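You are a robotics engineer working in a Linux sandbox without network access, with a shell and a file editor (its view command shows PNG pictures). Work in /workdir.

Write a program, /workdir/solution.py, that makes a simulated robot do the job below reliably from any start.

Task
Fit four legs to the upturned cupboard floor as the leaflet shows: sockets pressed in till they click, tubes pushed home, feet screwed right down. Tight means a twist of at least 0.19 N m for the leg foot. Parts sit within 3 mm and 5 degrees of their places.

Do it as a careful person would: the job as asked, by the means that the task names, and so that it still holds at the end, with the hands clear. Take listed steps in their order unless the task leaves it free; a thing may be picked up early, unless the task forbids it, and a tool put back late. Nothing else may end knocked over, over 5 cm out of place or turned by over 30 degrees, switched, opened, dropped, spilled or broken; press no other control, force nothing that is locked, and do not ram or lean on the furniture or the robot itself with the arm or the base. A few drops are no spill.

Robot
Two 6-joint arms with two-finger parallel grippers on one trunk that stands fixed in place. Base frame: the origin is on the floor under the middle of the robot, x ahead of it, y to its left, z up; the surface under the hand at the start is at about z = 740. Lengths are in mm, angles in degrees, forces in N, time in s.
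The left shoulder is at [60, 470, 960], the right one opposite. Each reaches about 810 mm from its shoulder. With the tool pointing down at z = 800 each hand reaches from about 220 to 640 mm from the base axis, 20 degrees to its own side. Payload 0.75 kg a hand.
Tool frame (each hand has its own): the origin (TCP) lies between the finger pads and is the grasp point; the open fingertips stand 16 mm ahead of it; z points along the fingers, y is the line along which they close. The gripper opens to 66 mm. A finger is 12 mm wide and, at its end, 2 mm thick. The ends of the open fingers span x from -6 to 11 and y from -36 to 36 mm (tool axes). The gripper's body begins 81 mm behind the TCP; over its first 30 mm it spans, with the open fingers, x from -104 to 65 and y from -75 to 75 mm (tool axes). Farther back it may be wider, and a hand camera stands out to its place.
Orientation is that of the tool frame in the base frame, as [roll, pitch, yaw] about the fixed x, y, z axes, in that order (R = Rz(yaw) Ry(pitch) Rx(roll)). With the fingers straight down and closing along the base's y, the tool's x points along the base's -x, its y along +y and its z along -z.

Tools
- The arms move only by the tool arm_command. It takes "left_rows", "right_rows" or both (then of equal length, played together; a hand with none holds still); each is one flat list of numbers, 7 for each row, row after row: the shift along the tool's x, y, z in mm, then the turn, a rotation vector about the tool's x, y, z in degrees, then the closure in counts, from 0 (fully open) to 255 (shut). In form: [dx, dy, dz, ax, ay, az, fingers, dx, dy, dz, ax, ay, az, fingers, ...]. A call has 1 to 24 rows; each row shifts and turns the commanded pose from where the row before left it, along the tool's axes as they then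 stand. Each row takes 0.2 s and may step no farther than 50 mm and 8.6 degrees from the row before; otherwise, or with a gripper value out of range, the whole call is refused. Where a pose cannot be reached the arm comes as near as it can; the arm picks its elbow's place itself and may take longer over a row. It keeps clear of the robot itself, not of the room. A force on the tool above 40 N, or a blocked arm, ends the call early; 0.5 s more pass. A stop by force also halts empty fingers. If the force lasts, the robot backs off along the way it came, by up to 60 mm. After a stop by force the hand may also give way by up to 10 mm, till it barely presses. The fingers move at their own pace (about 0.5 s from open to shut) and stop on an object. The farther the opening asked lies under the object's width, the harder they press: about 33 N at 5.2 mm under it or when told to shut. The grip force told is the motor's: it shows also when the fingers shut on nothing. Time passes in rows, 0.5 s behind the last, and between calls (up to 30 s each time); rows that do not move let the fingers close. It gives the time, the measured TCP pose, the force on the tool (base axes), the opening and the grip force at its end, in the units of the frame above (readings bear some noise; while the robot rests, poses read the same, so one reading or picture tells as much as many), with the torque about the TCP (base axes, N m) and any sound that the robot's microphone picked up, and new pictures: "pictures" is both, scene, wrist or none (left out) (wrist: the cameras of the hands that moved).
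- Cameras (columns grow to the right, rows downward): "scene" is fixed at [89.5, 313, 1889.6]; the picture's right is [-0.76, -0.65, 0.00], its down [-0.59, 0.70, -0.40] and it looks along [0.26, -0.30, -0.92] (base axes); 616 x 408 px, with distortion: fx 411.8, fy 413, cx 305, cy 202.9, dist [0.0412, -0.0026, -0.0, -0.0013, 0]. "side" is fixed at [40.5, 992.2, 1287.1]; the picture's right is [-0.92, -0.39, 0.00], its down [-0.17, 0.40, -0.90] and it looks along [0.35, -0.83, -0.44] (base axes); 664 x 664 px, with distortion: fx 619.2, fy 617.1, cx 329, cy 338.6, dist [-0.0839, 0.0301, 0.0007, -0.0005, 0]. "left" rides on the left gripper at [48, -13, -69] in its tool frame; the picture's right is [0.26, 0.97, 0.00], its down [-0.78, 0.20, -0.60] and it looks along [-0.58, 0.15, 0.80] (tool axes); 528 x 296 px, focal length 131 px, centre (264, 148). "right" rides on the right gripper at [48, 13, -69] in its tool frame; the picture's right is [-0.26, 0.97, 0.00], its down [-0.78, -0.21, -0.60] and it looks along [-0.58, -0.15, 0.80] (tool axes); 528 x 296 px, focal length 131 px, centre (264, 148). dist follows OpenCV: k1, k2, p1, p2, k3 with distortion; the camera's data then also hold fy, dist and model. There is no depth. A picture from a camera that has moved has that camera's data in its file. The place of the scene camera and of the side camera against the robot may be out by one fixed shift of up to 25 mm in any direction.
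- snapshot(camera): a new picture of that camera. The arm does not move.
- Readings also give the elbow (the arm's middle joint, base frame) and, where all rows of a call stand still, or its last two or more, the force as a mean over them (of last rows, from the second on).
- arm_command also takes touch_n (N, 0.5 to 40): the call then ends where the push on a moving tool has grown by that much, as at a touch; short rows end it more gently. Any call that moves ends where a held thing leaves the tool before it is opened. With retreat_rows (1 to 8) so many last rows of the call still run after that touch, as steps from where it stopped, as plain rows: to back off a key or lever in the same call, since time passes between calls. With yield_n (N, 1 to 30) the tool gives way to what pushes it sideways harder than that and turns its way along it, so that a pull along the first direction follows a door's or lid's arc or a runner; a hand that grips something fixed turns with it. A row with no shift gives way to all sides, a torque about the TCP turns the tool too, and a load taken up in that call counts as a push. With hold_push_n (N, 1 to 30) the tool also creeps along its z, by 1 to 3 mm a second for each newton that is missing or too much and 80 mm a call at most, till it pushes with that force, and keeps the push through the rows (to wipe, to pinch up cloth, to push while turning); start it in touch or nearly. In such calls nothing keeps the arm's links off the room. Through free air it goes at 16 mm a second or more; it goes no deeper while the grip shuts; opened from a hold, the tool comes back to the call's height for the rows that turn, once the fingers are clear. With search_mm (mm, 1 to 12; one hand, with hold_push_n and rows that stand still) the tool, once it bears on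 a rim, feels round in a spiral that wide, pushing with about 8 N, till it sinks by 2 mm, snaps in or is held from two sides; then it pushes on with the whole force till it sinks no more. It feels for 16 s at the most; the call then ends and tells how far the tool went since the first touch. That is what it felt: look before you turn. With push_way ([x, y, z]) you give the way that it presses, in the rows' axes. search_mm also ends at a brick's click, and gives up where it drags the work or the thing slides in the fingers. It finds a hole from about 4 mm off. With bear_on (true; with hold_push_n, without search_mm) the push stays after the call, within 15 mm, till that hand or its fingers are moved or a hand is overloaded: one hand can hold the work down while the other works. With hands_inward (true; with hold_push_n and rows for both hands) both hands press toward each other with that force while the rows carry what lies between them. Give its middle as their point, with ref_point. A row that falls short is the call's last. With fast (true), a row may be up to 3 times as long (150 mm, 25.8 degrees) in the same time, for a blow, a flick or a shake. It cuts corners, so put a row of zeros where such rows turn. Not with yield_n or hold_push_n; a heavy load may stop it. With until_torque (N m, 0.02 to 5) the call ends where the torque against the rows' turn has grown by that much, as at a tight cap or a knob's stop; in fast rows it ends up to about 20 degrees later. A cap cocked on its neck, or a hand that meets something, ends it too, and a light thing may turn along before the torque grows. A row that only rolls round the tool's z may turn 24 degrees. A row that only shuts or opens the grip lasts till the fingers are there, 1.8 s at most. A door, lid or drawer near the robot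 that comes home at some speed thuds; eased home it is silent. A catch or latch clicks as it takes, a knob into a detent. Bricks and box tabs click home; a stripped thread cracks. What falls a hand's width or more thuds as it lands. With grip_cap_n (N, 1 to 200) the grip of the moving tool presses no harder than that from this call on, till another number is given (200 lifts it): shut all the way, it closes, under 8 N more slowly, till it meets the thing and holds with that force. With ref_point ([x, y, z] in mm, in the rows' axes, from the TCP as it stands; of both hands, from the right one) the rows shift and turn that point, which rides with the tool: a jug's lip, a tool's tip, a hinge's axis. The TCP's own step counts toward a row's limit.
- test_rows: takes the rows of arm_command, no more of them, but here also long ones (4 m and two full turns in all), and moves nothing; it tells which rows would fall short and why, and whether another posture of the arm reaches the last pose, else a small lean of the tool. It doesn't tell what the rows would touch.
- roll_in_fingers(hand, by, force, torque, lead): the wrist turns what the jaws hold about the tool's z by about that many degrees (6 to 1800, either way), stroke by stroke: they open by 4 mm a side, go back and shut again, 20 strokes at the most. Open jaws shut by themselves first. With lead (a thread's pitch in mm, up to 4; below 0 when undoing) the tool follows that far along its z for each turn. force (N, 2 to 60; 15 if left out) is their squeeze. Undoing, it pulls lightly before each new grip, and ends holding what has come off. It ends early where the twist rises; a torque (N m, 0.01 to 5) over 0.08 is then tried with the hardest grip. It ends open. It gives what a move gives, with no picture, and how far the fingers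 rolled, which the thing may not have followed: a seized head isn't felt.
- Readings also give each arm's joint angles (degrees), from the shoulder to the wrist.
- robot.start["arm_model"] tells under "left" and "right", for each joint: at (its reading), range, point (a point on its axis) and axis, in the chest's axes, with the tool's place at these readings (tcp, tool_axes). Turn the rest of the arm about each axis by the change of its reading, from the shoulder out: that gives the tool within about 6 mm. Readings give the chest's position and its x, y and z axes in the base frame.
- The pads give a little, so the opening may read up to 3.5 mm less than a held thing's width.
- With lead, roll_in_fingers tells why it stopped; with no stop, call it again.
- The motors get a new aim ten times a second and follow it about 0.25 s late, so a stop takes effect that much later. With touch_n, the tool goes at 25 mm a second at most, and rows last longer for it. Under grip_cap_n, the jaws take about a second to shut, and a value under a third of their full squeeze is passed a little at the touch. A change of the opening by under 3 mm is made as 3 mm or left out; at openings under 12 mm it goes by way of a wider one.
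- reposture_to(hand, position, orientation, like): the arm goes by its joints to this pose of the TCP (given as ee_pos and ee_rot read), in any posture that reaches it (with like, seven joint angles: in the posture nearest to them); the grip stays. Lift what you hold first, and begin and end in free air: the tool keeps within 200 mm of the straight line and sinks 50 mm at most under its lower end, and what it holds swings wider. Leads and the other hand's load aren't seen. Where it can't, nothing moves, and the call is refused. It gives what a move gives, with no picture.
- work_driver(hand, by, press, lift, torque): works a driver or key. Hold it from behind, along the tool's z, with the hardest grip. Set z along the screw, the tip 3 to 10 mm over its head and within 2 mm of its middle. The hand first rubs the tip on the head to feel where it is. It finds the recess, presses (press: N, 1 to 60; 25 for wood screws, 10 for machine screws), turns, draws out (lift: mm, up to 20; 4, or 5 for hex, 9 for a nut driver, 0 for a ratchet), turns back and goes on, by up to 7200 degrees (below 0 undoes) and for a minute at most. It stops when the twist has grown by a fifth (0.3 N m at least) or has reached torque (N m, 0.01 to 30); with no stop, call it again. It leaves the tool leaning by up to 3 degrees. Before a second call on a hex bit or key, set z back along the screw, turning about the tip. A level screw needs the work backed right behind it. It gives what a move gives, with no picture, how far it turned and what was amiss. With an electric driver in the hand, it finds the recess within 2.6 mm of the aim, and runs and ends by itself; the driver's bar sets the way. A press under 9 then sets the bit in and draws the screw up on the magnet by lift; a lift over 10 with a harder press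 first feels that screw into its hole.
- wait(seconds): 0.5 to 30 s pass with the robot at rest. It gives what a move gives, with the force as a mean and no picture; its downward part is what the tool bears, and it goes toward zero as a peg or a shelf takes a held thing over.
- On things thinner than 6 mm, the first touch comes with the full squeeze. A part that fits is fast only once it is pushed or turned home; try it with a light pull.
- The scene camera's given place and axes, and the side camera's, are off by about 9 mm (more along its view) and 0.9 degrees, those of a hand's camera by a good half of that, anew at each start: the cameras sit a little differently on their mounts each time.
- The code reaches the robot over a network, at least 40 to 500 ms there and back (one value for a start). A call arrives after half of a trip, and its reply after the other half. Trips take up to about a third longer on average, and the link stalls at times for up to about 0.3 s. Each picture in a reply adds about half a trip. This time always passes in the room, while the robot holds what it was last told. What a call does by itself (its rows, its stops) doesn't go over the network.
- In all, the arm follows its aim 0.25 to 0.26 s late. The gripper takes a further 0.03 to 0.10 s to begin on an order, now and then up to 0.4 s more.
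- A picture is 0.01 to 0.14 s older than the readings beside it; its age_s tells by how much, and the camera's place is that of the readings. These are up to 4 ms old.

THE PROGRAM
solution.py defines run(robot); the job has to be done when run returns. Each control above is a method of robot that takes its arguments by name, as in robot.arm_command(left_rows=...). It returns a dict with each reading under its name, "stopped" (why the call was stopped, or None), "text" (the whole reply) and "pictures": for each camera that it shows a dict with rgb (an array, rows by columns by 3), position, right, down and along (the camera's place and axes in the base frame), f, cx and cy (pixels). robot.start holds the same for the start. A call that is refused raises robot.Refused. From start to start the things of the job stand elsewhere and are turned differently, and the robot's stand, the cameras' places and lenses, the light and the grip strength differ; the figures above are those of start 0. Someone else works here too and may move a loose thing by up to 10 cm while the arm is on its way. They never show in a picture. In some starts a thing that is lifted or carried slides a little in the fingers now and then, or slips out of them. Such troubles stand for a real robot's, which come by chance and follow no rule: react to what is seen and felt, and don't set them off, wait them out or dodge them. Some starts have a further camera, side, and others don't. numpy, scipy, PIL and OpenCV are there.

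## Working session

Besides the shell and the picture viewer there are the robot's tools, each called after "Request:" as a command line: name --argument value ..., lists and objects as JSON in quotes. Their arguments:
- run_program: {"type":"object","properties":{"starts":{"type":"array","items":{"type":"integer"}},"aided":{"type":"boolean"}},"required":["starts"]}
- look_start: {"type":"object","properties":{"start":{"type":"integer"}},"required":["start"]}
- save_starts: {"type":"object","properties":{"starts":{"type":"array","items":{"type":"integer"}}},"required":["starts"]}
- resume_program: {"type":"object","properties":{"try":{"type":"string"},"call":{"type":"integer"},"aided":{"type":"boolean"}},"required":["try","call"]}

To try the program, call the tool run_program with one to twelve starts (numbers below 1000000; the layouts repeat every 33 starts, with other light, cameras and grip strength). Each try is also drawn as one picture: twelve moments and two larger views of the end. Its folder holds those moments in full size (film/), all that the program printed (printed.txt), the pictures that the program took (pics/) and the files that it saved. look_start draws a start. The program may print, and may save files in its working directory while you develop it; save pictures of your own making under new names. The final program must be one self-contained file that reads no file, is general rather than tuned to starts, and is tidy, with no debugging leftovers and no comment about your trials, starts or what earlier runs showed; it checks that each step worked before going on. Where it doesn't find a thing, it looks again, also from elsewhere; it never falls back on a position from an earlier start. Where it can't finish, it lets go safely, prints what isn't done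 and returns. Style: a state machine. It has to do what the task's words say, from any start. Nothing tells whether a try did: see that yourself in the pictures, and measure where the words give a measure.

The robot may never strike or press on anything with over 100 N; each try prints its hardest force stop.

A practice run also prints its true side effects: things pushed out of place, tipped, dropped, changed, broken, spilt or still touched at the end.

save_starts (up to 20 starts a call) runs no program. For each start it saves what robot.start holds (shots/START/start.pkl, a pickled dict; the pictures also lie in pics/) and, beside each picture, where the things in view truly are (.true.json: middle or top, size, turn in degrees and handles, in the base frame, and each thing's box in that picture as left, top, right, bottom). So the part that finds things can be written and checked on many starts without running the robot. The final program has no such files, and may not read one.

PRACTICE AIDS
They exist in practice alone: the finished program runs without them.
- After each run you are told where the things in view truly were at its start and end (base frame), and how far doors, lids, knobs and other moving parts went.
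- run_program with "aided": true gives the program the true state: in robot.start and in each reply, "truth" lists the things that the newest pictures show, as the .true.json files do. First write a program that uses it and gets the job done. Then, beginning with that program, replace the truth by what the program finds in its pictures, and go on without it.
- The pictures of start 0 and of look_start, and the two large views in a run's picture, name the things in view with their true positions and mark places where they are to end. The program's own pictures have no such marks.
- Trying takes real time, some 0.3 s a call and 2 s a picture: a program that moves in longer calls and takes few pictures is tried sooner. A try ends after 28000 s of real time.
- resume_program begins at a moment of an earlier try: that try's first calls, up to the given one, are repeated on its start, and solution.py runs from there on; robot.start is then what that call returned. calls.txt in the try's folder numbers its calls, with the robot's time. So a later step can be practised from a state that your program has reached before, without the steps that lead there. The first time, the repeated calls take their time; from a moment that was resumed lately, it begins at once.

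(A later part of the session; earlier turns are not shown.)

```bash
cd /workdir && cat src/i_skills.py
```

```text
# ---------------------------------------------------------------------------------------------
# Skills: looking, picking, placing, fitting, screwing and sliding
# ---------------------------------------------------------------------------------------------

# Poses from which an arm is calibrated: place from the panel's middle (y towards the arm's side),
# height, roll of the hand, lean, and direction of the lean.
CALIBRATION_POSES = [(-20, 80, 990, 0, 0, 0), (-60, 80, 930, -90, 0, 0), (-60, 20, 930, -160, 0, 0),
                     (-80, 130, 930, -40, 25, -70), (0, 80, 930, 0, 25, 0), (-60, 80, 930, 90, 0, 0),
                     (-60, 80, 930, 160, 0, 0), (-80, 150, 930, 40, 25, 70), (-130, 190, 940, 0, -20, 0),
                     (-80, 120, 905, -30, 0, 0)]

# How far above its fitted place a part is when it first meets its seat, and how far it then slips in.
ENTRY = {"socket": 13.0, "tube": 23.0, "foot": 26.0}
FREE_WAY = {"socket": 5.0, "tube": 23.0, "foot": 14.0}
HOVER = 7.0

# A foot's thread, the roll of one stroke, and the growth of the torque (N m) that shows it tight.
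THREAD_DEPTH = 12.0
STROKE = 315.0
TIGHT_TORQUE = 0.14
MOST_STROKES = 12


def park(arm, planner=None):
    goal = backward(arm.shoulder, pose(tool_down(-88 * arm.sign), arm.shoulder + (10, -255 * arm.sign, 100)))
    if np.abs(goal - arm.q).max() > 3:
        arm.travel(planner.route(arm, goal) if planner else [goal])
        arm.anchor()


def calibration_shots(arm, panel):
    shots = []
    for x, y, z, roll, lean, direction in CALIBRATION_POSES:
        place = np.array([*transform(panel, (x, y * arm.sign, 0))[:2], z])
        rotation = tool_down(bearing(arm, place) + direction * arm.sign, lean) @ rot_z((roll + direction) * arm.sign)
        limit = 545 + WRIST_TO_TCP * np.sin(np.radians(lean)) * np.cos(np.radians(direction)) - max(0, z - 930) / 2
        place -= heading(bearing(arm, place)) * max(0.0, distance_from(arm, place) - limit)
        arm.travel([arm.calibration.joints(pose(rotation, place))])
        picture = arm.picture()
        shots.append((arm.q, picture))
    return shots


class Skills:
    """What an arm can do on the table; each skill checks its result and raises Trouble if it fails."""

    def __init__(self, world):
        self.world, self.planner = world, Planner(world)

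    def go(self, arm, tool):
        arm.travel(self.planner.route(arm, arm.calibration.joints(tool)))

    # --- looking -----------------------------------------------------------------------------

    def look_at(self, arm, point, distance=200.0, aside=0.0):
        """A view of a point from above, or None if the arm has no place for it."""
        for lean in (0, 15, 30, 45):
            rotation = from_rotvec(heading(bearing(arm, point)) * aside) @ tool_down(bearing(arm, point), lean)
            tool = backed_off(pose(rotation, point), distance)
            if self.planner.easiest(arm, [[tool]], arm.opening, arm.held):
                self.go(arm, tool)
                return arm.look()
        return None

    def sweep(self, arm, count):
        """Views of all the table that is nearer to this arm than to the other; each count has its own."""
        views = []
        for ring, radius in enumerate((300, 470, 640)):
            for angle in np.arange(-80 - 11 * (count % 3), 60, np.degrees(230 / radius))[::(-1) ** ring]:
                point = np.array([*(arm.shoulder + radius * heading(angle * arm.sign))[:2], LIP_Z])
                if self.world.inside_table(point) > -10 and point[1] * arm.sign > -40:
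                    views.append(self.look_at(arm, point))
        return [view for view in views if view]

    def look_around(self, arm, point):
        """Looks at a place from two sides and notes the loose parts there."""
        point = np.array([*point[:2], LIP_Z])
        views = [view for view in (self.look_at(arm, point, 190.0, aside) for aside in (15, -15)) if view]
        if views:
            self.see_panel(views[-1], point)
            update_parts(views, self.world, point, 160.0)

    def see_panel(self, view, near, load=None, guess=None):
        """The panel as this view shows it, truest at the place near, or None; the world takes it over."""
        busy = view.blocked | view.mask(outline_of(self.world.parts() + ([load] if load else [])), grow=3)
        pivot, believed = np.array([*near[:2], BOARD_Z]), self.world.panel
        starts = [shifted(believed, (x, y, 0)) for x in (0, -10, 10) for y in (0, -10, 10)]
        options = []
        for start in starts + ([] if guess is None else [guess]):
            fit = align([view], lambda v, frame: panel_edges(v, frame, busy), start, pivot,
                        (0.4, 0.4, 2, 8, 8, 2), (7, 5, 3, 2, 2))
            shift = transform(fit.frame @ inverse(believed), pivot) - pivot
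            support = panel_support(view, fit.frame, busy)
            if support > 0.4 and fit.share > 0.6 and abs(shift[2]) < 6:
                options.append((support + fit.share - 0.01 * min(np.linalg.norm(shift), 20), fit.frame))
        if not options:
            return None
        frame = max(options, key=lambda option: option[0])[1]
        self.world.panel = levelled(frame)
        return frame

    def locate_panel(self, arm):
        """Looks for the panel from above, also where it has been moved."""
        believed = self.world.panel
        for aside, towards_arm in ((0, 0), (15, 80), (-15, 160)):
            point = transform(believed, (-30, towards_arm * arm.sign, 0))
            if view := self.look_at(arm, point, 230.0, aside):
                guess = search_panel(view, believed, 180, 18)
                if self.see_panel(view, point, arm.held and arm.load, guess) is not None:
                    return
        raise Trouble("the panel is not in sight")

    def see_load(self, arm, view):
        """Measures how the held part sits between the fingers."""
        tool = arm.tool
        others = outline_of(self.world.parts() + [lip_of(self.world.panel)])
        fit = None
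        for slides in ([0], [-5, 5, 10, 16]):
            fits = [align_part([view], Part(arm.held.kind, shifted(arm.load.frame, -UP * slide)), others,
                               (0.7, 5, 0.7, 4, 0.7, 4), (6, 4, 3, 2, 2), tool[:3, :3]) for slide in slides]
            fit = max(fits + ([fit] if fit else []), key=lambda f: f.share)
            if fit.share > 0.75:
                break
        if fit.share > 0.45:
            arm.held = Part(arm.held.kind, inverse(tool) @ fit.frame)

    def see_seat(self, arm, hole, kind):
        """Notes a part that has fallen into the seat for which it was meant."""
        world = self.world
        view = self.look_at(arm, world.hole(hole, FITTED_Z[kind]), 110.0, 15)
        if view is None or self.see_panel(view, world.hole(hole)) is None:
            return
        others = outline_of(world.parts() + [lip_of(world.panel)])
        fits = [align_part([view], standing(kind, *world.hole(hole, FITTED_Z[kind] + height)), others,
                           (2, 2, 2, 2, 2, 4), (4, 3, 2, 2), floor=BOARD_Z) for height in (0, 6, 12)]
        fit = max(fits, key=lambda f: f.share)
        part = Part(kind, fit.frame)
        if fit.found > 15 and fit.share > 0.7 and world.on_seat(part):
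            world.loose.append(part)

    def feel_height(self, arm):
        """Touches a bare place with the shut fingers and corrects the arm's height by it."""
        spots, rooms = self.planner.free_spots(standing("tube", 0, 0, 0), True, ())
        radii = distance_from(arm, spots)
        costs = np.abs(radii - 470) + 9 * np.maximum(0, radii - 570) + np.maximum(0, 80 - rooms) - 8 * spots[:, 2]
        spot = spots[np.argmin(costs)]
        tool = pose(tool_down(bearing(arm, spot)), spot + UP * FINGERTIP_Z)
        arm.open(PUSH_OPENING)
        arm.travel(self.planner.route(arm, within_reach(arm, shifted(tool, UP * 190))))
        self.go(arm, shifted(tool, UP * 22))
        arm.settle(shifted(tool, UP * 12), tolerance=3.0)
        arm.lower(24.0)
        arm.press(11)
        error = arm.tool[2, 3] - tool[2, 3]
        if abs(error) < 7.0:
            arm.calibration = arm.calibration.raised(-error)
        arm.relax()
        arm.advance(UP * 40, 12)
        arm.travel([within_reach(arm, shifted(tool, UP * 190))])
        arm.open()

    # --- picking and placing -----------------------------------------------------------------

    def approach(self, grasp):
        """Goes to a part and looks; gives it, or None if it is not as thought, which the world then knows."""
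        arm, world, planned = grasp.arm, self.world, grasp.part
        arm.open(grasp.opening)
        self.go(arm, backed_off(grasp.tool, 55))
        if not world.on_seat(planned):
            update_parts([arm.look()], world, planned.centre, 70.0)
        if world.like(planned) is None:
            self.look_around(arm, planned.centre)
            if world.like(planned):
                self.go(arm, backed_off(grasp.tool, 55))
        return world.like(planned)

    def pick(self, grasp):
        """Picks a part up; False if the grasp has to be planned anew."""
        arm, world, part = grasp.arm, self.world, self.approach(grasp)
        if part is None:
            return False
        tool = motion_between(grasp.part, upright_if_nearly(part)) @ grasp.tool
        way, short = tool[:3, 2], 26.0 if abs(grasp.pitch) > 20 else 23.0
        if self.planner.room([tool, backed_off(tool, short)], grasp.opening, but=part).min() < -1.5:
            return False
        arm.settle(backed_off(tool, short + 4), way, tolerance=2.5)
        fit = align_part([arm.look()], part, outline_of(world.parts(but=part) + [lip_of(world.panel)]),
                         (2, 2, 2, 4, 4, 2), (5, 3, 2, 2), floor=world.floor(part.centre))
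        if fit.share < 0.45:
            arm.advance(-30 * way, 12)
            self.look_around(arm, part.centre)
            return False
        seen = Part(part.kind, fit.frame)
        tool[:3, 3] = transform(seen.frame, UP * GRIP_AT[part.kind][abs(grasp.pitch) > 90])
        arm.settle(backed_off(tool, short + 2), way, tolerance=1.3)
        if arm.advance_to(tool, way, 9.0) > 5.0:
            raise Trouble(f"the fingers did not get down around the {part.kind}")
        arm.shut()
        if not -4.5 < arm.opening - grasp.width < 2.5:
            raise Trouble(f"the fingers did not close on the {part.kind} as they should")
        held = seen.moved(inverse(arm.tool))
        centred = about(held.centre, turn_onto(held.axis, held.axis * (1, 0, 1)), (0, -held.centre[1], 0))
        arm.held = held.moved(centred)
        world.loose.remove(part)
        arm.advance(UP * 30, 8)
        return True

    def carry(self, arm, target, hover, outlook=None):
        """Takes the held part to a place above the target."""
        tool = self.planner.placing(arm, arm.held, target, arm.opening + 10, hover=hover, outlook=outlook)
        if tool is None:
            raise Trouble(f"no posture for placing the {target.kind}")
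        self.go(arm, shifted(tool, UP * hover))

    def bring(self, arm, target, gap, tolerance):
        """Brings the held part exactly to a gap above the target."""
        arm.settle(shifted(arm.tool_for(target), UP * gap), tip=arm.tip, tolerance=tolerance)

    def let_go(self, arm, opening, rise=45.0):
        arm.relax()
        arm.open(opening)
        arm.advance(-rise * arm.tool[:3, 2], 10)

    def lower_until_it_rests(self, arm):
        gap = arm.load.points()[:, 2].min() - self.world.floor(arm.load.centre)
        if gap > 20:
            arm.advance(-UP * (gap - 15), 8)
        arm.lower(min(gap, 20) + 18)

    def set_down(self, arm, target, opening):
        self.carry(arm, target, 28.0)
        self.see_load(arm, arm.look())
        self.bring(arm, target, 10.0, 3.0)
        self.lower_until_it_rests(arm)
        self.world.loose.append(arm.load)
        self.let_go(arm, opening)

    def get_clear(self, arm):
        """Takes the load off a hand, lets go of what it does not properly hold, and backs it off."""
        held, arm.held = arm.held, None
        arm.relax()
        arm.rest()
        if held and arm.grips:
            arm.held = held
        else:
            arm.open(min(FULL_OPENING, arm.opening + 16))
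        arm.travel([within_reach(arm, shifted(arm.tool, UP * 40) if arm.held else backed_off(arm.tool, 45))])
        arm.anchor()

    # --- fitting -----------------------------------------------------------------------------

    def see_target(self, arm, hole):
        """Looks at the held part and its seat; gives the part as it is to be fitted."""
        kind = arm.held.kind
        for _ in range(3):
            view = arm.look()
            self.see_load(arm, view)
            panel = self.see_panel(view, self.world.hole(hole), arm.load)
            if panel is not None:
                return standing(kind, *transform(panel, (*HOLES[hole], FITTED_Z[kind] - BOARD_Z)))
            self.world.mishaps.append(arm.tool)
            self.locate_panel(arm)
            self.carry_to_seat(arm, hole)
        raise Trouble("the seat is not in plain sight")

    def carry_to_seat(self, arm, hole):
        kind = arm.held.kind
        above = standing(kind, *self.world.hole(hole, FITTED_Z[kind] + ENTRY[kind]))
        self.carry(arm, above, 24.0, self.world.corner_way(hole))

    def fit(self, arm, hole):
        """Lowers the held part into its seat, a little aside at each new try, and pushes it home."""
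        kind = arm.held.kind
        push_home = {"socket": self.press_socket, "tube": self.push_tube, "foot": self.start_foot}[kind]
        self.carry_to_seat(arm, hole)
        self.bring(arm, self.see_target(arm, hole), ENTRY[kind] + HOVER + 1, 3.0)
        for nudge in [np.zeros(3)] * 2 + [1.8 * heading(angle) for angle in range(0, 360, 72)]:
            seat = self.see_target(arm, hole)
            entry = Part(kind, shifted(seat.frame, nudge + UP * ENTRY[kind]))
            self.bring(arm, entry, HOVER, 1.2)
            arm.advance_to(shifted(arm.tool_for(entry), UP * 1.5), -UP, 4.0, arm.tip, 0.8)
            if kind == "socket":
                arm.sound = None
            for attempt in range(2):
                if attempt:
                    arm.stir(1.1)
                arm.lower(arm.load.centre[2] - entry.centre[2] + FREE_WAY[kind] + 4.0)
                inside = arm.load.centre[2] < entry.centre[2] - FREE_WAY[kind] / 2
                if inside:
                    break
            if push_home(arm, seat, inside):
                self.world.legs[hole].append(kind)
                self.keep_clicked(arm)
                self.let_go(arm, min(FULL_OPENING, arm.opening + 21))
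                return
            arm.relax()
            arm.advance(UP * (entry.centre[2] + HOVER + 6 - arm.load.centre[2]), 6)
        raise Trouble(f"the {kind} does not go into its seat")

    def press_socket(self, arm, _seat, inside):
        arm.press(14, 22, 29, 36, until=CLICK)
        for extra in (12, 24) if inside else ():
            if arm.sound != CLICK:
                arm.press(20, 34, until=CLICK)
                arm.shove(extra)
        return arm.sound == CLICK

    def push_tube(self, arm, seat, inside):
        if inside:
            arm.press(15, 28)
        return arm.load.centre[2] < seat.centre[2] + 3.0

    def start_foot(self, arm, seat, inside):
        if inside:
            arm.press(12)
        return arm.load.centre[2] < seat.centre[2] + THREAD_DEPTH + 4.0

    def keep_clicked(self, arm):
        """Presses on the gripped leg if its socket has been levered out."""
        if arm.sound == UNCLICK:
            arm.sound = None
            self.press_socket(arm, None, True)

    # --- screwing ----------------------------------------------------------------------------

    def see_foot(self, arm, hole):
        """Looks down on the foot of a leg, with the board behind it; gives it and its height above its place."""
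        world = self.world
        for turn in (0, 60, -60):
            above = world.hole(hole, FITTED_Z["foot"] + THREAD_DEPTH + GRIP_AT["foot"][0] + 26)
            way = rot_z(turn) @ world.corner_way(hole)
            roll = (bearing(arm, above) - np.degrees(np.arctan2(way[1], way[0]))) % 360 - 180
            tool = pose(tool_down(bearing(arm, above)) @ rot_z(np.clip(roll, -STROKE / 2, STROKE / 2)), above)
            self.go(arm, tool)
            arm.settle(tool, tolerance=3.0)
            view = arm.look()
            panel = self.see_panel(view, world.hole(hole))
            place = transform(world.panel if panel is None else panel, (*HOLES[hole], FITTED_Z["foot"] - BOARD_Z))
            others = [part for part in world.parts() if np.linalg.norm(part.centre - place) > 70]
            fits = [align_part([view], standing("foot", *(place + UP * height)), outline_of(others + [lip_of(world.panel)]),
                               (0.5, 0.5, 0.5, 4, 4, 4), (6, 4, 3, 2, 2)) for height in np.linspace(0, THREAD_DEPTH, 3)]
            fit = max(fits, key=lambda f: f.share)
            if fit.share > 0.5:
                return Part("foot", fit.frame), fit.frame[2, 3] - place[2]
        if not world.strokes[hole]:
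            world.legs[hole].remove("foot")
        raise Trouble("the foot is not on its tube")

    def grip_foot(self, arm, foot, roll):
        """Grips a foot on its tube from above, on its axis and with the hand rolled so far."""
        grip = transform(foot.frame, UP * GRIP_AT["foot"][0])
        tool = pose(tool_down(bearing(arm, grip)) @ rot_z(roll), grip)
        arm.roll(arm.calibration.joints(tool)[5] - arm.q[5])
        arm.settle(backed_off(tool, 26), tolerance=1.2)
        if arm.advance_to(tool, -UP, 9.0, tolerance=1.0) > 4.0:
            raise Trouble("the fingers did not get down around the foot")
        arm.shut()
        if not -4.5 < arm.opening - grip_width("foot", GRIP_AT["foot"][0]) < 2.5:
            raise Trouble("the fingers did not close on the foot as they should")

    def screw(self, arm, hole):
        """Gives a foot one stroke: a long one while it runs down its thread, then a short, hard one.

        The tube is loose in its socket and only takes the twist while it is pressed down.
        """
        world = self.world
        arm.open()
        foot, height = self.see_foot(arm, hole)
        world.strokes[hole] += 1
        if hole in world.seated and height < THREAD_DEPTH / 2:
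            world.seated.remove(hole)
            self.grip_foot(arm, foot, np.clip(arm.q[5] - 20, -STROKE / 2, STROKE / 2 - 110))
            arm.press(22, 34)
            arm.roll(45)
            if arm.twist(60, TIGHT_TORQUE):
                world.tight.add(hole)
        else:
            self.grip_foot(arm, foot, -STROKE / 2)
            arm.press(18)
            before = arm.tool[2, 3]
            arm.roll(STROKE)
            if before - arm.tool[2, 3] < 2.3:
                world.seated.add(hole)
        self.keep_clicked(arm)
        self.let_go(arm, FULL_OPENING, 30.0)
        if world.strokes[hole] >= MOST_STROKES and hole not in world.tight:
            print(f"Not sure: the foot of leg {hole + 1} may not be tight")
            world.tight.add(hole)

    # --- sliding the panel -------------------------------------------------------------------

    def slide_panel(self, push):
        """Puts the shut fingers behind an edge of the panel and pushes it."""
        arm, world, before = push.arm, self.world, self.world.panel
        arm.open(PUSH_OPENING)
        self.go(arm, shifted(push.start, UP * 35))
        arm.settle(shifted(push.start, UP * 18), tolerance=2.0)
        if arm.advance_to(push.start, -UP, 9.0, tolerance=3.0) > 7.0:
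            raise Trouble("the fingers did not get down behind the panel")
        riding_up = np.tan(np.radians(max(0.0, push.slope - 20)))
        arm.drag(push.end[:3, 3], 7.0 * (unit(push.way) - UP * riding_up))
        world.panel = shifted(before, push.way)
        arm.relax()
        arm.advance(UP * 35 - unit(push.way) * 8, 10)
        self.locate_panel(arm)
        if (world.panel - before)[:3, 3] @ unit(push.way) < 0.5 * np.linalg.norm(push.way) - 4:
            raise Trouble("the panel does not slide")
```

```bash
cd /workdir && cat src/j_job.py src/z_debug.py
```

```text
# ---------------------------------------------------------------------------------------------
# The state machine
# ---------------------------------------------------------------------------------------------

MOST_STEPS = 260
MOST_TROUBLES = 24


class State(enum.Enum):
    PREPARE = enum.auto()
    SURVEY = enum.auto()
    CHOOSE = enum.auto()
    SLIDE = enum.auto()
    PICK = enum.auto()
    SET_DOWN = enum.auto()
    FIT = enum.auto()
    SCREW = enum.auto()
    RECOVER = enum.auto()
    FINISH = enum.auto()
    DONE = enum.auto()


class Job:
    """Each state is a method that does one step and gives the next state."""

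    def __init__(self, robot):
        self.robot = robot
        self.arms = [Arm(robot, "left"), Arm(robot, "right")]
        self.world = self.skills = self.planner = self.home = None
        self.grasp = self.hole = self.target = self.panel_goal = None
        self.troubles, self.levelled, self.steps, self.surveys = [], [], 0, 0

    def run(self, state=State.PREPARE):
        while state is not State.DONE:
            state = self.step(state)

    def step(self, state):
        self.steps += 1
        if self.steps > MOST_STEPS or len(self.troubles) > MOST_TROUBLES:
            state = State.FINISH
        try:
            return getattr(self, state.name.lower())()
        except (Trouble, self.robot.Refused) as trouble:
            self.troubles.append(trouble)
            if self.world:
                self.world.mishaps.append(self.arm.tool)
            return State.RECOVER

    def take_over(self, arm):
        """Parks the arm that worked last, if the other one is to work now."""
        if arm is not self.arm:
            park(self.arm, self.planner)
            self.arm = arm

    def prepare(self):
        """Finds the panel, calibrates both arms on it and maps the table."""
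        for arm in self.arms:
            arm.anchor()
            park(arm)
        picture = self.robot.snapshot(camera="scene")["pictures"]["scene"]
        scene = View(picture, camera_pose(picture))
        fit = find_panel(scene)
        if fit.share < 0.5:
            raise Trouble("the panel is not in sight")
        panel, spread = levelled(fit.frame), (25, 25, 2)
        for arm in self.arms:
            shots = calibration_shots(arm, panel)
            park(arm)
            arm.calibration, panel, agreeing = calibrate(arm.calibration, shots, panel, spread)
            if agreeing < 6:
                raise Trouble(f"the {arm.side} arm's pictures of the panel do not agree")
            spread = (2, 2, 0.3)
        scene.camera = panel @ inverse(fit.frame) @ scene.camera
        self.home, self.world = panel, map_table(scene, panel)
        self.world.loose = find_parts([scene], self.world, panel[:3, 3], 750.0)
        self.skills = Skills(self.world)
        self.planner = self.skills.planner
        return State.SURVEY

    def survey(self):
        """Looks over the whole table with both hands."""
        views = []
        for arm in sorted(self.arms, key=lambda a: a is not self.arm):
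            self.take_over(arm)
            if arm not in self.levelled:
                self.levelled.append(arm)
                self.skills.feel_height(arm)
            views += self.skills.sweep(arm, self.surveys)
        self.surveys += 1
        self.world.loose = find_parts(views, self.world, self.world.panel[:3, 3], 750.0)
        return State.CHOOSE

    def places(self, panel):
        """The holes that are next in turn, each with an arm that reaches it on a panel in this pose."""
        tasks = self.world.tasks()
        return [(hole, arm) for kind, hole in tasks for arm in self.arms
                if kind == tasks[0][0] and workable(self.world, panel, hole, kind, arm)]

    def choose(self):
        """Decides on the next step."""
        world, tasks = self.world, self.world.tasks()
        if not tasks:
            self.panel_goal = self.home
            return State.SLIDE if np.linalg.norm((world.panel - self.home)[:3, 3]) > 28 else State.FINISH
        kind, places = tasks[0][0], self.places(world.panel)
        for hole, arm in sorted(places, key=lambda place: distance_from(place[1], world.hole(place[0]))):
            if kind in world.legs[hole]:
                self.take_over(arm)
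                self.hole = hole
                return State.SCREW
        holes = {hole for k, hole in tasks if k == kind}
        if holes != {hole for hole, _ in places}:
            self.panel_goal = best_panel_pose(world, self.home, tasks, self.arms)
            then = {hole for hole, _ in self.places(self.panel_goal)}
            if then == holes or (then and not places):
                return State.SLIDE
        if not places:
            raise Trouble("the panel cannot be brought within reach")
        parts = [upright_if_nearly(part) for part in world.loose if part.kind == kind]
        if not parts:
            raise Trouble(f"no loose {kind} is in sight")
        workers = [arm for arm in self.arms if any(arm is worker for _, worker in places)]
        direct = [(grasp.cost + np.linalg.norm(part.centre - world.hole(hole)) / 200, grasp, hole)
                  for part in parts for grasp in self.planner.grasps(part, workers, [0])
                  for hole, arm in places if arm is grasp.arm]
        if direct:
            _, self.grasp, self.hole = min(direct, key=lambda option: option[0])
            self.target = None
            return State.PICK
        parts.sort(key=lambda part: min(distance_from(arm, part.centre) for arm in self.arms))
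        return self.move_part(self.planner.bringing(parts, workers, self.arms), f"no {kind} can be reached")

    def move_part(self, plan, complaint):
        if plan is None:
            raise Trouble(complaint)
        self.grasp, self.target = plan
        return State.PICK

    def slide(self):
        """Clears the panel's way, part by part, and then slides the panel."""
        world, goal = self.world, self.panel_goal
        swept = [footprint(pose(goal[:3, :3], place)) for place in np.linspace(world.panel[:3, 3], goal[:3, 3], 6)]
        for part in world.loose:
            low = part.points() * (1, 1, 0) + UP * (TABLE_Z + 5)
            if min(box.distance(low).min() for box in swept[1:]) < 9:
                plan = self.planner.clearing(part, self.arms, on_panel=False, keep_clear=swept)
                return self.move_part(plan, f"a {part.kind} is in the panel's way")
        self.skills.locate_panel(self.arm)
        pushes = [push for arm in self.arms if (push := self.planner.pushing(arm, goal))]
        if not pushes:
            raise Trouble("no posture for sliding the panel")
        push = min(pushes, key=lambda option: option.cost + (option.arm is not self.arm))
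        self.take_over(push.arm)
        self.skills.slide_panel(push)
        return State.CHOOSE

    def pick(self):
        self.take_over(self.grasp.arm)
        if not self.skills.pick(self.grasp):
            self.world.mishaps.append(self.grasp.tool)
            return State.SURVEY if self.world.missing() else State.CHOOSE
        return State.FIT if self.target is None else State.SET_DOWN

    def set_down(self):
        self.skills.set_down(self.arm, self.target, self.grasp.opening)
        return State.CHOOSE

    def fit(self):
        self.skills.fit(self.arm, self.hole)
        return State.CHOOSE

    def screw(self):
        self.skills.screw(self.arm, self.hole)
        return State.CHOOSE

    def recover(self):
        """Backs the hand off, finds the panel and the parts again, and puts down what the hand holds."""
        if self.world is None:
            return State.PREPARE
        arm, world, place = self.arm, self.world, self.arm.tool[:3, 3]
        self.skills.get_clear(arm)
        self.skills.locate_panel(arm)
        if arm.held:
            held = replace(self.grasp, part=arm.load, tool=arm.tool)
            plan = self.planner.staging([held], [arm]) or self.planner.staging([held], [arm], tilt=LYING[arm.held.kind])
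            if plan is None:
                raise Trouble(f"there is no place for the {arm.held.kind}")
            self.target = plan[1]
            return State.SET_DOWN
        if world.missing() and self.grasp and self.target is None and self.grasp.part.kind not in world.legs[self.hole]:
            self.skills.see_seat(arm, self.hole, self.grasp.part.kind)
        if not any(map(world.on_seat, world.loose)):
            self.skills.look_around(arm, place)
        return State.SURVEY if world.missing() else State.CHOOSE

    def finish(self):
        """Lets go, parks the arms and tells what is not done."""
        for arm in self.arms if self.world else ():
            with contextlib.suppress(Trouble, self.robot.Refused):
                if arm.held:
                    self.skills.lower_until_it_rests(arm)
                    self.skills.let_go(arm, FULL_OPENING)
            with contextlib.suppress(Trouble, self.robot.Refused):
                park(arm, self.planner)
        tasks = self.world.tasks() if self.world else [(kind, hole) for kind in KINDS for hole in range(len(HOLES))]
        if tasks:
            print("Not done:", ", ".join(f"{kind} of leg {hole + 1}" for kind, hole in tasks))
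            print("Last trouble:", self.troubles[-1] if self.troubles else "too many steps")
        return State.DONE


def run(robot):
    Job(robot).run()


# ======================= development hooks (never part of the final file) =======================
import copy, inspect, os, pickle, time, traceback
np.set_printoptions(precision=1, suppress=True, linewidth=220, floatmode='fixed')
class DEV:
    calls = 0; t = 0; log = None; looks = []; job = None; truth = None; stop = None; cpu = 0; halt_on_trouble = False; most = 99
def note(*a):
    print(*a, file=DEV.log, flush=True)
def _things(r):
    T = r.get('truth')
    return None if not T else T if isinstance(T, list) else T['things']
def _fmt(t): return '%s(%.0f,%.0f,%.1f t%d y%.0f)' % (t['name'].split()[-1][:4], *t['centre'][:2], np.mean(t['foot_top_z']) if t['tilt'] < 2 else t['centre'][2], t['tilt'], t['yaw'])
def _p(p): return '%s(%.1f,%.1f,%.1f t%.1f)' % (p.kind[:4], *p.centre, p.tilt)
class Spy:
    def __init__(s, robot): s._r = robot; s.start = robot.start; s.Refused = robot.Refused
    def __getattr__(s, name):
        f = getattr(s._r, name)
        def g(**k):
            r = f(**k); DEV.calls += 1; DEV.t = r.get('time', DEV.t); DEV.truth = _things(r) or DEV.truth; return r
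        return g
_read = Arm.read
def _dbg_read(self, r):
    _read(self, r)
    if not hasattr(self, 'aim') or DEV.log is None: return
    names = [f.function for f in inspect.stack(0)[1:9]]
    names = [n for n in names if n not in ('send', 'follow', 'step', 'run', '_dbg_step', 'wrapped', '_dbg_look', '<genexpr>', '<listcomp>', 'picture')][:2]
    T = self.tool
    note('%4d %6.1f %s %-26s P %6.1f %6.1f %5.1f z %5.1f %5.1f q6 %4.0f F %5.1f %5.1f %5.1f M %5.2f e %s g %.1f' % (DEV.calls, DEV.t, self.side[0], '<'.join(names)[:26], *T[:3, 3], *np.degrees(T[:2, 2]), self.q[5], *self.force, r[self.side + '_moment'][2], self.aim - self.q, self.opening), r.get('heard', ''), r.get('stopped') or '')
    if r.get('pictures') and _things(r):
        note('       TRUE', ' '.join(_fmt(t) for t in _things(r) if 'panel' in t['name'] or np.linalg.norm((np.array(t['centre']) - T[:3, 3] - 30 * T[:3, 2])[:2]) < 60))
Arm.read = _dbg_read
_look = Arm.look
def _dbg_look(self):
    v = _look(self); w = DEV.job.world
    DEV.looks.append(dict(call=DEV.calls, side=self.side, q=self.q.copy(), opening=self.opening, held=self.held and (self.held.kind, self.held.frame), truth=DEV.truth,
        cal=self.calibration.values.copy(), panel=w.panel.copy(), loose=[(p.kind, p.frame) for p in w.loose], legs=copy.deepcopy(w.legs), tag=inspect.stack(0)[1].function))
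    return v
Arm.look = _dbg_look
def _wrap(owner, name, show):
    f = getattr(owner, name) if owner else globals()[name]
    def wrapped(*a, **k):
        t0 = time.process_time(); r = f(*a, **k); note('       %s %.1fs' % (name, time.process_time() - t0), show(r, *a)); return r
    setattr(owner, name, wrapped) if owner else globals().__setitem__(name, wrapped)
_wrap(None, 'find_parts', lambda r, *a: ' '.join(_p(p) for p in r))
_wrap(None, 'calibrate', lambda r, *a: (r[0].values, r[1][:3, 3], round(yaw_of(r[1]), 2), r[2]))
_wrap(Skills, 'see_panel', lambda r, s, *a: None if r is None else (r[:3, 3], to_rotvec(r[:3, :3])))
_wrap(Skills, 'see_load', lambda r, s, arm, v: (arm.held.centre, np.degrees(arm.held.axis[:2]), _p(arm.load), 'share %.2f' % DEV.fit.share))
_wrap(Arm, 'twist', lambda r, *a: r)
_wrap(Calibration, 'raised', lambda r, c, h: round(h, 2))
_wrap(Skills, 'see_foot', lambda r, *a: (_p(r[0]), '%.1f' % r[1], 'share %.2f' % DEV.fit.share))
_ap = align_part
def align_part(*a, **k):
    DEV.fit = f = _ap(*a, **k)
    if inspect.stack(0)[1].function in ('pick',): note('       align_part', _p(Part(a[1].kind, f.frame)), f.found, '%.2f' % f.share)
    return f
def _state_of(job):
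    import io
    class P(pickle.Pickler):
        def persistent_id(s, o): return 'robot' if isinstance(o, Spy) else o.__name__ if isinstance(o, type) and o.__name__ in globals() and o.__module__ == Job.__module__ else None
    b = io.BytesIO(); P(b).dump(job); return b.getvalue()
def _job_from(data, robot):
    import io
    class U(pickle.Unpickler):
        def persistent_load(s, i): return robot if i == 'robot' else globals()[i]
    return U(io.BytesIO(data)).load()
_step = Job.step
def _dbg_step(self, state):
    if state.name == 'RECOVER' and len(self.troubles) > DEV.most: return State.DONE
    DEV.states.append((DEV.calls, state.name, _state_of(self))); n = len(self.troubles)
    g = self.grasp
    note('=== %s call %d t %.0f' % (state.name, DEV.calls, DEV.t), ('%s %s pitch %d open %d -> %s' % (g.arm.side, _p(g.part), g.pitch, g.opening, _p(self.target) if self.target else 'hole %s' % self.hole)) if state.name == 'PICK' else (self.panel_goal[:2, 3], self.world.panel[:2, 3]) if state.name == 'SLIDE' else '')
    nxt = _step(self, state)
    if len(self.troubles) > n:
        note('!!! TROUBLE', self.troubles[-1]); print('t%d #%d %s: %s' % (DEV.t, DEV.calls, state.name, str(self.troubles[-1])[:90]))
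        if DEV.halt_on_trouble: return State.DONE
    if DEV.stop and DEV.stop(self, nxt): return State.DONE
    return nxt
Job.step = _dbg_step
def dev_run(robot, body=None):
    DEV.log = open('log.txt', 'w'); DEV.states = []; robot = Spy(robot); state = State.PREPARE
    try:
        if robot.start['time'] > 0:
            src, call = RESUME[:2]
            for c, name, data in pickle.load(open('/workdir/runs/%s/dev.pkl' % src, 'rb'))['states']:
                if c == call and name != 'START' and (len(RESUME) < 3 or name == RESUME[2]): job, state = _job_from(data, robot), State[name]
            DEV.calls = call; DEV.t = robot.start['time']
        else: job = Job(robot)
        DEV.job = job; DEV.states.append((DEV.calls, 'START', _state_of(job)))
        body(job, state) if body else job.run(state)
        print('end t%d calls %d legs %s' % (DEV.t, DEV.calls, [len(l) for l in job.world.legs] if job.world else None))
    except Exception:
        note(traceback.format_exc()); print(traceback.format_exc()[-500:])
    finally:
        pickle.dump(dict(states=DEV.states, looks=DEV.looks), open('dev.pkl', 'wb'))
def run(robot): dev_run(robot)
```

```bash
cd /workdir && cat src/h_planning.py
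```

```text
# ---------------------------------------------------------------------------------------------
# Planning routes, grasps and places
# ---------------------------------------------------------------------------------------------

HAND_BLOCKS = [((-40, -76, -110), (30, 76, -64)), ((30, -38, -100), (66, 38, -64)), ((-122, -35, -145), (-40, 35, -85))]
LONGEST_SPAN = 598.0

# Where along its axis a part is gripped from above and, when it is upside down, from below.
GRIP_AT = {"socket": (19.0, -5.0), "tube": (45.0, -47.0), "foot": (15.5, -8.0)}
PITCHES = (0, 15, -15, 30, -30, 38, 45, -45, 50, 55, -55, 125, -125, 135, -135, 150, -150)
LYING = {"socket": 111, "tube": 90, "foot": 78}
SPINS = np.arange(0, 360, 15)

# A push that passes the panel's centre of weight turns it by its length times the miss over this area.
CENTRE_OF_WEIGHT, TURNING_AREA = np.array([0.0, -18.0, 0.0]), 45000.0
PUSH_OPENING, PUSH_DEPTH = 3.0, 10.0


@functools.lru_cache(maxsize=None)
def hand_shape(opening):
    """Points on the hand in the tool's frame, each with the distance that it has to keep."""
    points = []
    for side in (-1, 1):
        tip, root = finger_corners(opening, side).reshape(2, 4, 3)
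        for share in (0, 0.08, 0.18, 0.3, 0.45, 0.6, 0.8, 1):
            ring = tip + (root - tip) * share
            points += [(*point, 6 * share) for point in [*ring, *(ring[:2] + ring[2:]) / 2]]
    for low, high in HAND_BLOCKS:
        axes = [np.linspace(a, b, int((b - a) / 24) + 2) for a, b in zip(low, high)]
        points += [(*point, 8) for point in itertools.product(*axes)]
    points += [(0, 0, -z, 58) for z in (140, 170, 200, 230)]
    return np.array(points)


def grip_width(kind, height):
    return 2 * max(radius for radius, low, high in SHAPES[kind] if low <= height <= high)


def reach(arm, tool):
    """The joint angles for a tool pose, or None if the arm does not reach it with ease."""
    if np.linalg.norm(tool[:3, 3] - tool[:3, 2] * WRIST_TO_TCP - arm.calibration.shoulder) > LONGEST_SPAN:
        return None
    q = arm.calibration.joints(tool)
    easy = -60 < q[1] < 68.5 and q[2] < 160 and abs(q[3]) < 100 and 14 < q[4] < 120 and abs(q[5]) < 168
    return q if easy else None


def strain(q):
    """A cost for postures with a stretched elbow, a straight wrist or a far rolled hand."""
    return max(0, 50 - q[2]) / 6 + max(0, 35 - q[4]) / 6 + abs(q[3]) / 30 + abs(q[5]) / 60


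def within_reach(arm, tool):
    """The joint angles for the tool pose, drawn towards the shoulder as far as needed."""
    inward = unit((arm.shoulder - tool[:3, 3]) * (1, 1, 0))
    for distance in range(0, 300, 10):
        q = reach(arm, shifted(tool, inward * distance))
        if q is not None:
            return q
    return arm.calibration.joints(tool)


def upright_if_nearly(part):
    return standing(part.kind, *part.centre) if part.tilt < 8 else part


def backed_off(tool, distance):
    return shifted(tool, -distance * tool[:3, 2])


def bearing(arm, point):
    return np.degrees(np.arctan2(*(point - arm.shoulder)[1::-1]))


def distance_from(arm, point):
    return np.linalg.norm((point - arm.shoulder)[..., :2], axis=-1)


@dataclass
class Grasp:
    """A tool pose at a part, with the width to be gripped and the opening for the approach."""
    arm: Arm
    part: Part
    tool: np.ndarray
    pitch: float
    width: float
    opening: float
    cost: float

    @property
    def held(self):
        return self.part.moved(inverse(self.tool))


@dataclass
class Push:
    """A tool pose at the panel's edge, the way to push it, and the slope of the fingers' side there."""
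    arm: Arm
    tool: np.ndarray
    way: np.ndarray
    slope: float
    cost: float

    @property
    def start(self):
        return shifted(self.tool, -9 * unit(self.way))

    @property
    def end(self):
        return shifted(self.tool, self.way)


def against_edge(rotation, edge, ahead):
    """The pose in which the fingers reach below a point of an edge and touch it, and their side's slope."""
    tips, roots = np.concatenate([finger_corners(PUSH_OPENING, side).reshape(2, 4, 3) for side in (-1, 1)], 1) @ rotation.T
    sides = unit(roots - tips)
    touching = tips + sides * ((tips[:, 2].min() + PUSH_DEPTH - tips[:, 2]) / sides[:, 2])[:, None]
    first = np.argmax(touching @ ahead)
    return pose(rotation, edge - touching[first]), np.degrees(np.arctan2(sides[first] @ ahead, sides[first, 2]))


class Planner:
    """Finds postures and routes that keep the hand and its load clear of everything known."""

    def __init__(self, world):
        self.world = world

    def room(self, tools, opening, held=None, but=None):
        """For each tool pose, how far the hand and its load are from touching something."""
        shape = hand_shape(int(round(opening)))
        if held:
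            body = np.vstack([np.linspace(*np.split(solid[::2], 2), 5).reshape(-1, 3) for solid in held.solids()])
            shape = np.vstack([shape, np.c_[body, np.full(len(body), 2.0)]])
        tools = np.array(tools)
        points = shape[:, :3] @ tools[:, :3, :3].transpose(0, 2, 1) + tools[:, None, :3, 3]
        gaps = np.minimum(points[..., 2] - TABLE_Z, 90.0)
        for thing in self.world.blocks() + self.world.parts(but):
            corners = np.vstack(thing.solids())
            near = np.all((points > corners.min(0) - 90) & (points < corners.max(0) + 90), axis=-1)
            gaps[near] = np.minimum(gaps[near], thing.distance(points[near]))
        return np.min(gaps - shape[:, 3], axis=1)

    def route(self, arm, goal):
        """Postures that lead to the goal: straight, or by way of places as little higher as needed."""
        def room_along(postures):
            tools = []
            for a, b in zip(postures, postures[1:]):
                tools += map(arm.calibration.tool, np.linspace(a, b, 2 + int(np.abs(b - a) @ (8, 8, 6, 3, 3, 2) / 22)))
            return self.room(tools, arm.opening, arm.held).min()

        ends = [arm.tool, arm.calibration.tool(goal)]
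        needed = min(16.0, self.room(ends, arm.opening, arm.held).min() - 1.0)
        best = (room_along([arm.q, goal]), [goal])
        for lift, inward in itertools.product((0, 30, 60, 100, 140, 180, 230), (0, 90)):
            if best[0] >= needed:
                break
            height = max(end[2, 3] for end in ends) + lift
            above = [shifted(end, UP * (height - end[2, 3])) for end in ends]
            ways = [within_reach(arm, tool) for tool in above]
            if inward:
                middle = arm.calibration.tool(np.mean(ways, 0))
                ways.insert(1, within_reach(arm, shifted(middle, -inward * heading(bearing(arm, middle[:3, 3])))))
            if all(reach(arm, arm.calibration.tool(q)) is not None for q in ways):
                best = max(best, (room_along([arm.q, *ways, goal]), [*ways, goal]), key=lambda option: option[0])
        if best[0] < min(needed, 0.0) - 4.0:
            raise Trouble(f"no free way for the {arm.side} hand")
        return best[1]

    def easiest(self, arm, options, opening, held=None, but=None, extras=None):
        """Of some options, each a list of tool poses, the index and cost of the best; None if none will do."""
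        postures = [[reach(arm, tool) for tool in tools] for tools in options]
        possible = [k for k, qs in enumerate(postures) if all(q is not None for q in qs)]
        if not possible:
            return None
        rooms = self.room([tool for k in possible for tool in options[k]], opening, held, but)
        rooms = rooms.reshape(len(possible), -1).min(1)
        costs = [(max(map(strain, postures[k])) + max(0, 10 - room) / 2 + self.ill_luck(options[k][0])
                  + (extras[k] if extras else 0), k) for k, room in zip(possible, rooms) if room > 0.5]
        return min(costs)[::-1] if costs else None

    def ill_luck(self, tool):
        """A cost for tool poses like those at which something went wrong."""
        return 3.0 * sum(np.linalg.norm((tool - mishap)[:3, 3]) < 70 and angle_between(tool[:3, 0], mishap[:3, 0]) < 25
                         for mishap in self.world.mishaps)

    def grasp(self, arm, part, pitch):
        """The best grasp in which the tool is pitched so much against the part's axis, or None."""
        height = GRIP_AT[part.kind][abs(pitch) > 90]
        width = grip_width(part.kind, height)
        tools = [part.frame @ pose(tool_down(spin, pitch), UP * height) for spin in SPINS]
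        tools = [tool for tool in tools if angle_between(tool[:3, 2], -UP) < 64]
        options = [[tool, backed_off(tool, 25), backed_off(tool, 55), shifted(tool, UP * 35)] for tool in tools]
        for opening in sorted({min(FULL_OPENING, width + extra) for extra in (20, 12)}, reverse=True):
            best = self.easiest(arm, options, opening, but=part)
            if best:
                tool = tools[best[0]]
                cost = best[1] + min(abs(pitch), 180 - abs(pitch)) / 12 + angle_between(tool[:3, 2], -UP) / 20
                return Grasp(arm, part, tool, pitch, width, opening, cost)
        return None

    def placing(self, arm, held, target, opening, but=None, hover=30.0, outlook=None):
        """The best tool pose in which the held part is the target, with the camera towards the outlook, or None."""
        tools = [target.frame @ pose(rot_z(spin)) @ inverse(held.frame) for spin in SPINS]
        tools = [tool for tool in tools if angle_between(tool[:3, 2], -UP) < 64]
        options = [[tool, shifted(tool, UP * hover), backed_off(tool, hover)] for tool in tools]
        sides = [tool[:3, :2] @ arm.calibration.given_mount[:2, 3] for tool in tools]
        extras = [0 if outlook is None else max(0, angle_between(side, outlook) - 15) / 12 for side in sides]
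        best = self.easiest(arm, options, opening, but=but, extras=extras)
        return tools[best[0]] if best else None

    def pushing(self, arm, goal):
        """The best push with the shut fingers on an edge that moves the panel towards the goal, or None."""
        panel = self.world.panel
        wanted = transform(inverse(panel), goal[:3, 3])
        axis = int(abs(wanted[1]) > abs(wanted[0]))
        ahead = np.eye(3)[axis] * np.sign(wanted[axis])
        across, distance = np.cross(UP, ahead), abs(wanted[axis])
        slant = np.clip(wanted @ across / distance, -0.25, 0.25)
        block = footprint(panel)
        depth = abs((block.low if wanted[axis] > 0 else block.high)[axis] - CENTRE_OF_WEIGHT[axis])
        steer = np.clip(np.radians(yaw_of(panel) - yaw_of(goal)) * TURNING_AREA / distance, -60, 60)
        way, outward = panel[:3, :3] @ (ahead + across * slant), -panel[:3, :3] @ ahead
        for miss in range(0, 141, 20):
            pushes = []
            for aside, lean, roll in itertools.product({miss, -miss}, range(0, 43, 6), (0, 25, -25, 60, -60, 100, -100, 150, -150)):
                edge = transform(panel, CENTRE_OF_WEIGHT - ahead * depth + across * (steer + aside - slant * depth))
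                edge[2] = LIP_Z if ahead[1] > 0 else BOARD_Z
                for azimuth in (bearing(arm, edge), np.degrees(np.arctan2(outward[1], outward[0]))):
                    tool, slope = against_edge(tool_down(azimuth, lean) @ rot_z(roll), edge, -outward)
                    length = min(distance, np.radians(4) * TURNING_AREA / max(miss, 1))
                    push = Push(arm, tool, way * length, slope, miss / 8 + lean / 15)
                    if reach(arm, push.end) is not None:
                        pushes.append(push)
            best = self.easiest(arm, [[push.start, shifted(push.start, UP * 35)] for push in pushes], PUSH_OPENING,
                                extras=[push.cost for push in pushes])
            if best:
                return replace(pushes[best[0]], cost=best[1])
        return None

    def free_spots(self, part, on_panel, keep_clear):
        """Level places with room for a part to stand, and how much room each has; a foot may stand on a rack."""
        world = self.world
        spots = level_grid(pose(), (200, 700), (-700, 700), 20.0).reshape(-1, 3)
        on_board = board_of(world.panel).lies_under(spots, -25) & on_panel
        spots[:, 2] = np.where(on_board, BOARD_Z, TABLE_Z)
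        room = np.where(on_board, np.inf, board_of(world.panel).distance(spots + UP * 10))
        for rack in world.racks:
            room = np.minimum(room, rack.distance(spots + UP * 10))
        for rack in world.racks if part.kind == "foot" else ():
            spots = np.vstack([spots, transform(rack.frame, [(x, 0, 0) for x in range(-120, 121, 20)])])
        room = np.minimum(np.r_[room, np.full(len(spots) - len(room), 40.0)], world.inside_table(spots) - 15.0)
        for thing in [lip_of(world.panel), ROBOT_DECK, *world.leaflets, *world.parts(but=part), *keep_clear]:
            room = np.minimum(room, thing.distance(spots + UP * 10))
        for index in range(len(HOLES)):
            room = np.minimum(room, np.linalg.norm(spots - world.hole(index), axis=1))
        return spots[room > 38], room[room > 38]

    def grasps(self, part, arms, pitches=PITCHES):
        return [grasp for arm in arms for pitch in pitches if (grasp := self.grasp(arm, part, pitch))]

    def places_for(self, grasp, spots, rooms, taker, lean, tilt):
        """Some spots, each with its cost, that both the grasping arm and a taker with a lean can reach."""
        own_lean = abs(abs(grasp.pitch) - tilt)
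        spans = [distance_from(arm, spots) - WRIST_TO_TCP * np.sin(np.radians(angle))
                 for arm, angle in ((grasp.arm, own_lean), (taker, lean))]
        far, near = np.max(spans, 0), np.min(spans, 0)
        costs = (grasp.cost + np.linalg.norm(spots - grasp.part.centre, axis=1) / 150 + np.maximum(0, 90 - rooms) / 12
                 + np.maximum(0, far - 520) / 15 + np.maximum(0, 330 - near) / 20)
        chosen = []
        for k in np.argsort(costs):
            if far[k] < 574 and own_lean < 60 and all(np.linalg.norm(spots[k] - spot) > 25 for _, spot in chosen):
                chosen.append((costs[k], spots[k]))
            if len(chosen) == 8:
                break
        return chosen

    def staging(self, grasps, takers, lean=0, tilt=0, on_panel=True, keep_clear=()):
        """One of the grasps, and a place to set its part down where a taker gets it with so much lean."""
        if not grasps:
            return None
        part = grasps[0].part
        spots, rooms = self.free_spots(part, on_panel, keep_clear)
        options = [(cost, grasp, taker, spot) for grasp in grasps for taker in takers
                   for cost, spot in self.places_for(grasp, spots, rooms, taker, lean, tilt)]
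        for _, grasp, taker, spot in sorted(options, key=lambda option: option[0]):
            for turn in (180, 135, -135, 90, -90, 0) if tilt else (0,):
                target = resting(part.kind, tilt, bearing(grasp.arm, spot) + turn, spot)
                if (self.placing(grasp.arm, grasp.held, target, grasp.opening, but=part) is not None
                        and self.without(part).grasps(target, [taker], (45, -45, 55, -55) if tilt else (lean,))):
                    return grasp, target
        return None

    def bringing(self, parts, workers, arms):
        """A grasp and a place that bring one of the parts nearer to being fitted by a worker."""
        options = [self.grasps(part, arms) for part in parts]
        for grasps in options:
            if plan := self.staging(grasps, workers):
                return plan
        for grasps in options:
            reachers = {grasp.arm for grasp in grasps}
            leans = () if reachers & set(workers) else (30, 45)
            for lean in leans:
                if plan := self.staging(grasps, workers, lean):
                    return plan
            if all(grasp.pitch for grasp in grasps) and (plan := self.staging(grasps, arms)):
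                return plan
        for part, grasps in zip(parts, options):
            if part.tilt > 100 and (plan := self.staging(grasps, arms, tilt=LYING[part.kind])):
                return plan
        for part in parts:
            around = [Box(pose(None, part.centre), (-100, -100, -100), (100, 100, 100))]
            for other in sorted(self.without(part).world.loose, key=lambda p: np.linalg.norm(p.centre - part.centre)):
                if around[0].lies_under(other.centre, 25) and (plan := self.clearing(other, arms, keep_clear=around)):
                    return plan
        return None

    def clearing(self, part, arms, **where):
        """A grasp and a place that take a part out of the way."""
        grasps = self.grasps(upright_if_nearly(part), arms)
        return self.staging(grasps, arms, **where) or self.staging(grasps, arms, tilt=LYING[part.kind], **where)

    def without(self, part):
        others = self.world.parts(but=part)
        return Planner(replace(self.world, loose=[other for other in self.world.loose if other in others]))


# How far from a shoulder each kind of part is fitted, and how far its hole may overhang the table.
WORK_RADIUS = {"socket": 580.0, "tube": 572.0, "foot": 566.0}
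OVERHANG = {"socket": 8.0, "tube": 18.0, "foot": 8.0}


def workable(world, panel, hole, kind, arm, margin=0.0):
    """Whether an arm can fit a part of this kind at a hole, with the panel in this pose."""
    place = transform(panel, (*HOLES[hole], 0.0))
    return (220 < distance_from(arm, place) < WORK_RADIUS[kind] - margin
            and world.inside_table(place) + TABLE_TRIM > margin - OVERHANG[kind])


def footprint(panel):
    """The block that the panel with its lip takes up on the table."""
    return Box(panel, lip_of(panel).low, board_of(panel).high)


def merit(world, panel, tasks, arms):
    """Counts the tasks that can be done on a panel in this pose: the next kind foremost, handovers least."""
    total = 0
    for kind in KINDS:
        able = np.array([[workable(world, panel, hole, kind, arm, 6.0) for arm in arms] for k, hole in tasks if k == kind])
        if len(able):
            near = [sum(part.kind == kind and distance_from(arm, part.centre) < 730 for part in world.loose) for arm in arms]
            doable = able.any(1).sum()
            total += (110 if kind == tasks[0][0] else 10) * doable + min(doable, np.minimum(able.sum(0), near).sum())
    return total


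def best_panel_pose(world, home, tasks, arms):
    """The place between the racks at which the panel serves the tasks (kind, hole) best."""
    deck = [(ROBOT_DECK.high[0] + 28, y, TABLE_Z) for y in range(-300, 301, 50)]
    rim = np.vstack([deck] + [np.linspace(*rack.solids()[0][[k, k + 4]], 12) for rack in world.racks for k in (0, 2)])
    options = []
    for x, y in itertools.product(np.arange(-175, 60, 5), np.arange(-35, 36, 5)):
        panel = home @ pose(None, (x, y, 0))
        if world.inside_table(panel[:3, 3]) > 12 and footprint(panel).distance(rim).min() > 10:
            way = np.abs(panel[:3, 3] - world.panel[:3, 3])
            options.append((merit(world, panel, tasks, arms) - 0.02 * way[0] - 0.04 * (way[1] + abs(y)), x, y))
    _, x, y = max(options, default=(0, 0, 0))
    return home @ pose(None, (x, y, 0))
```

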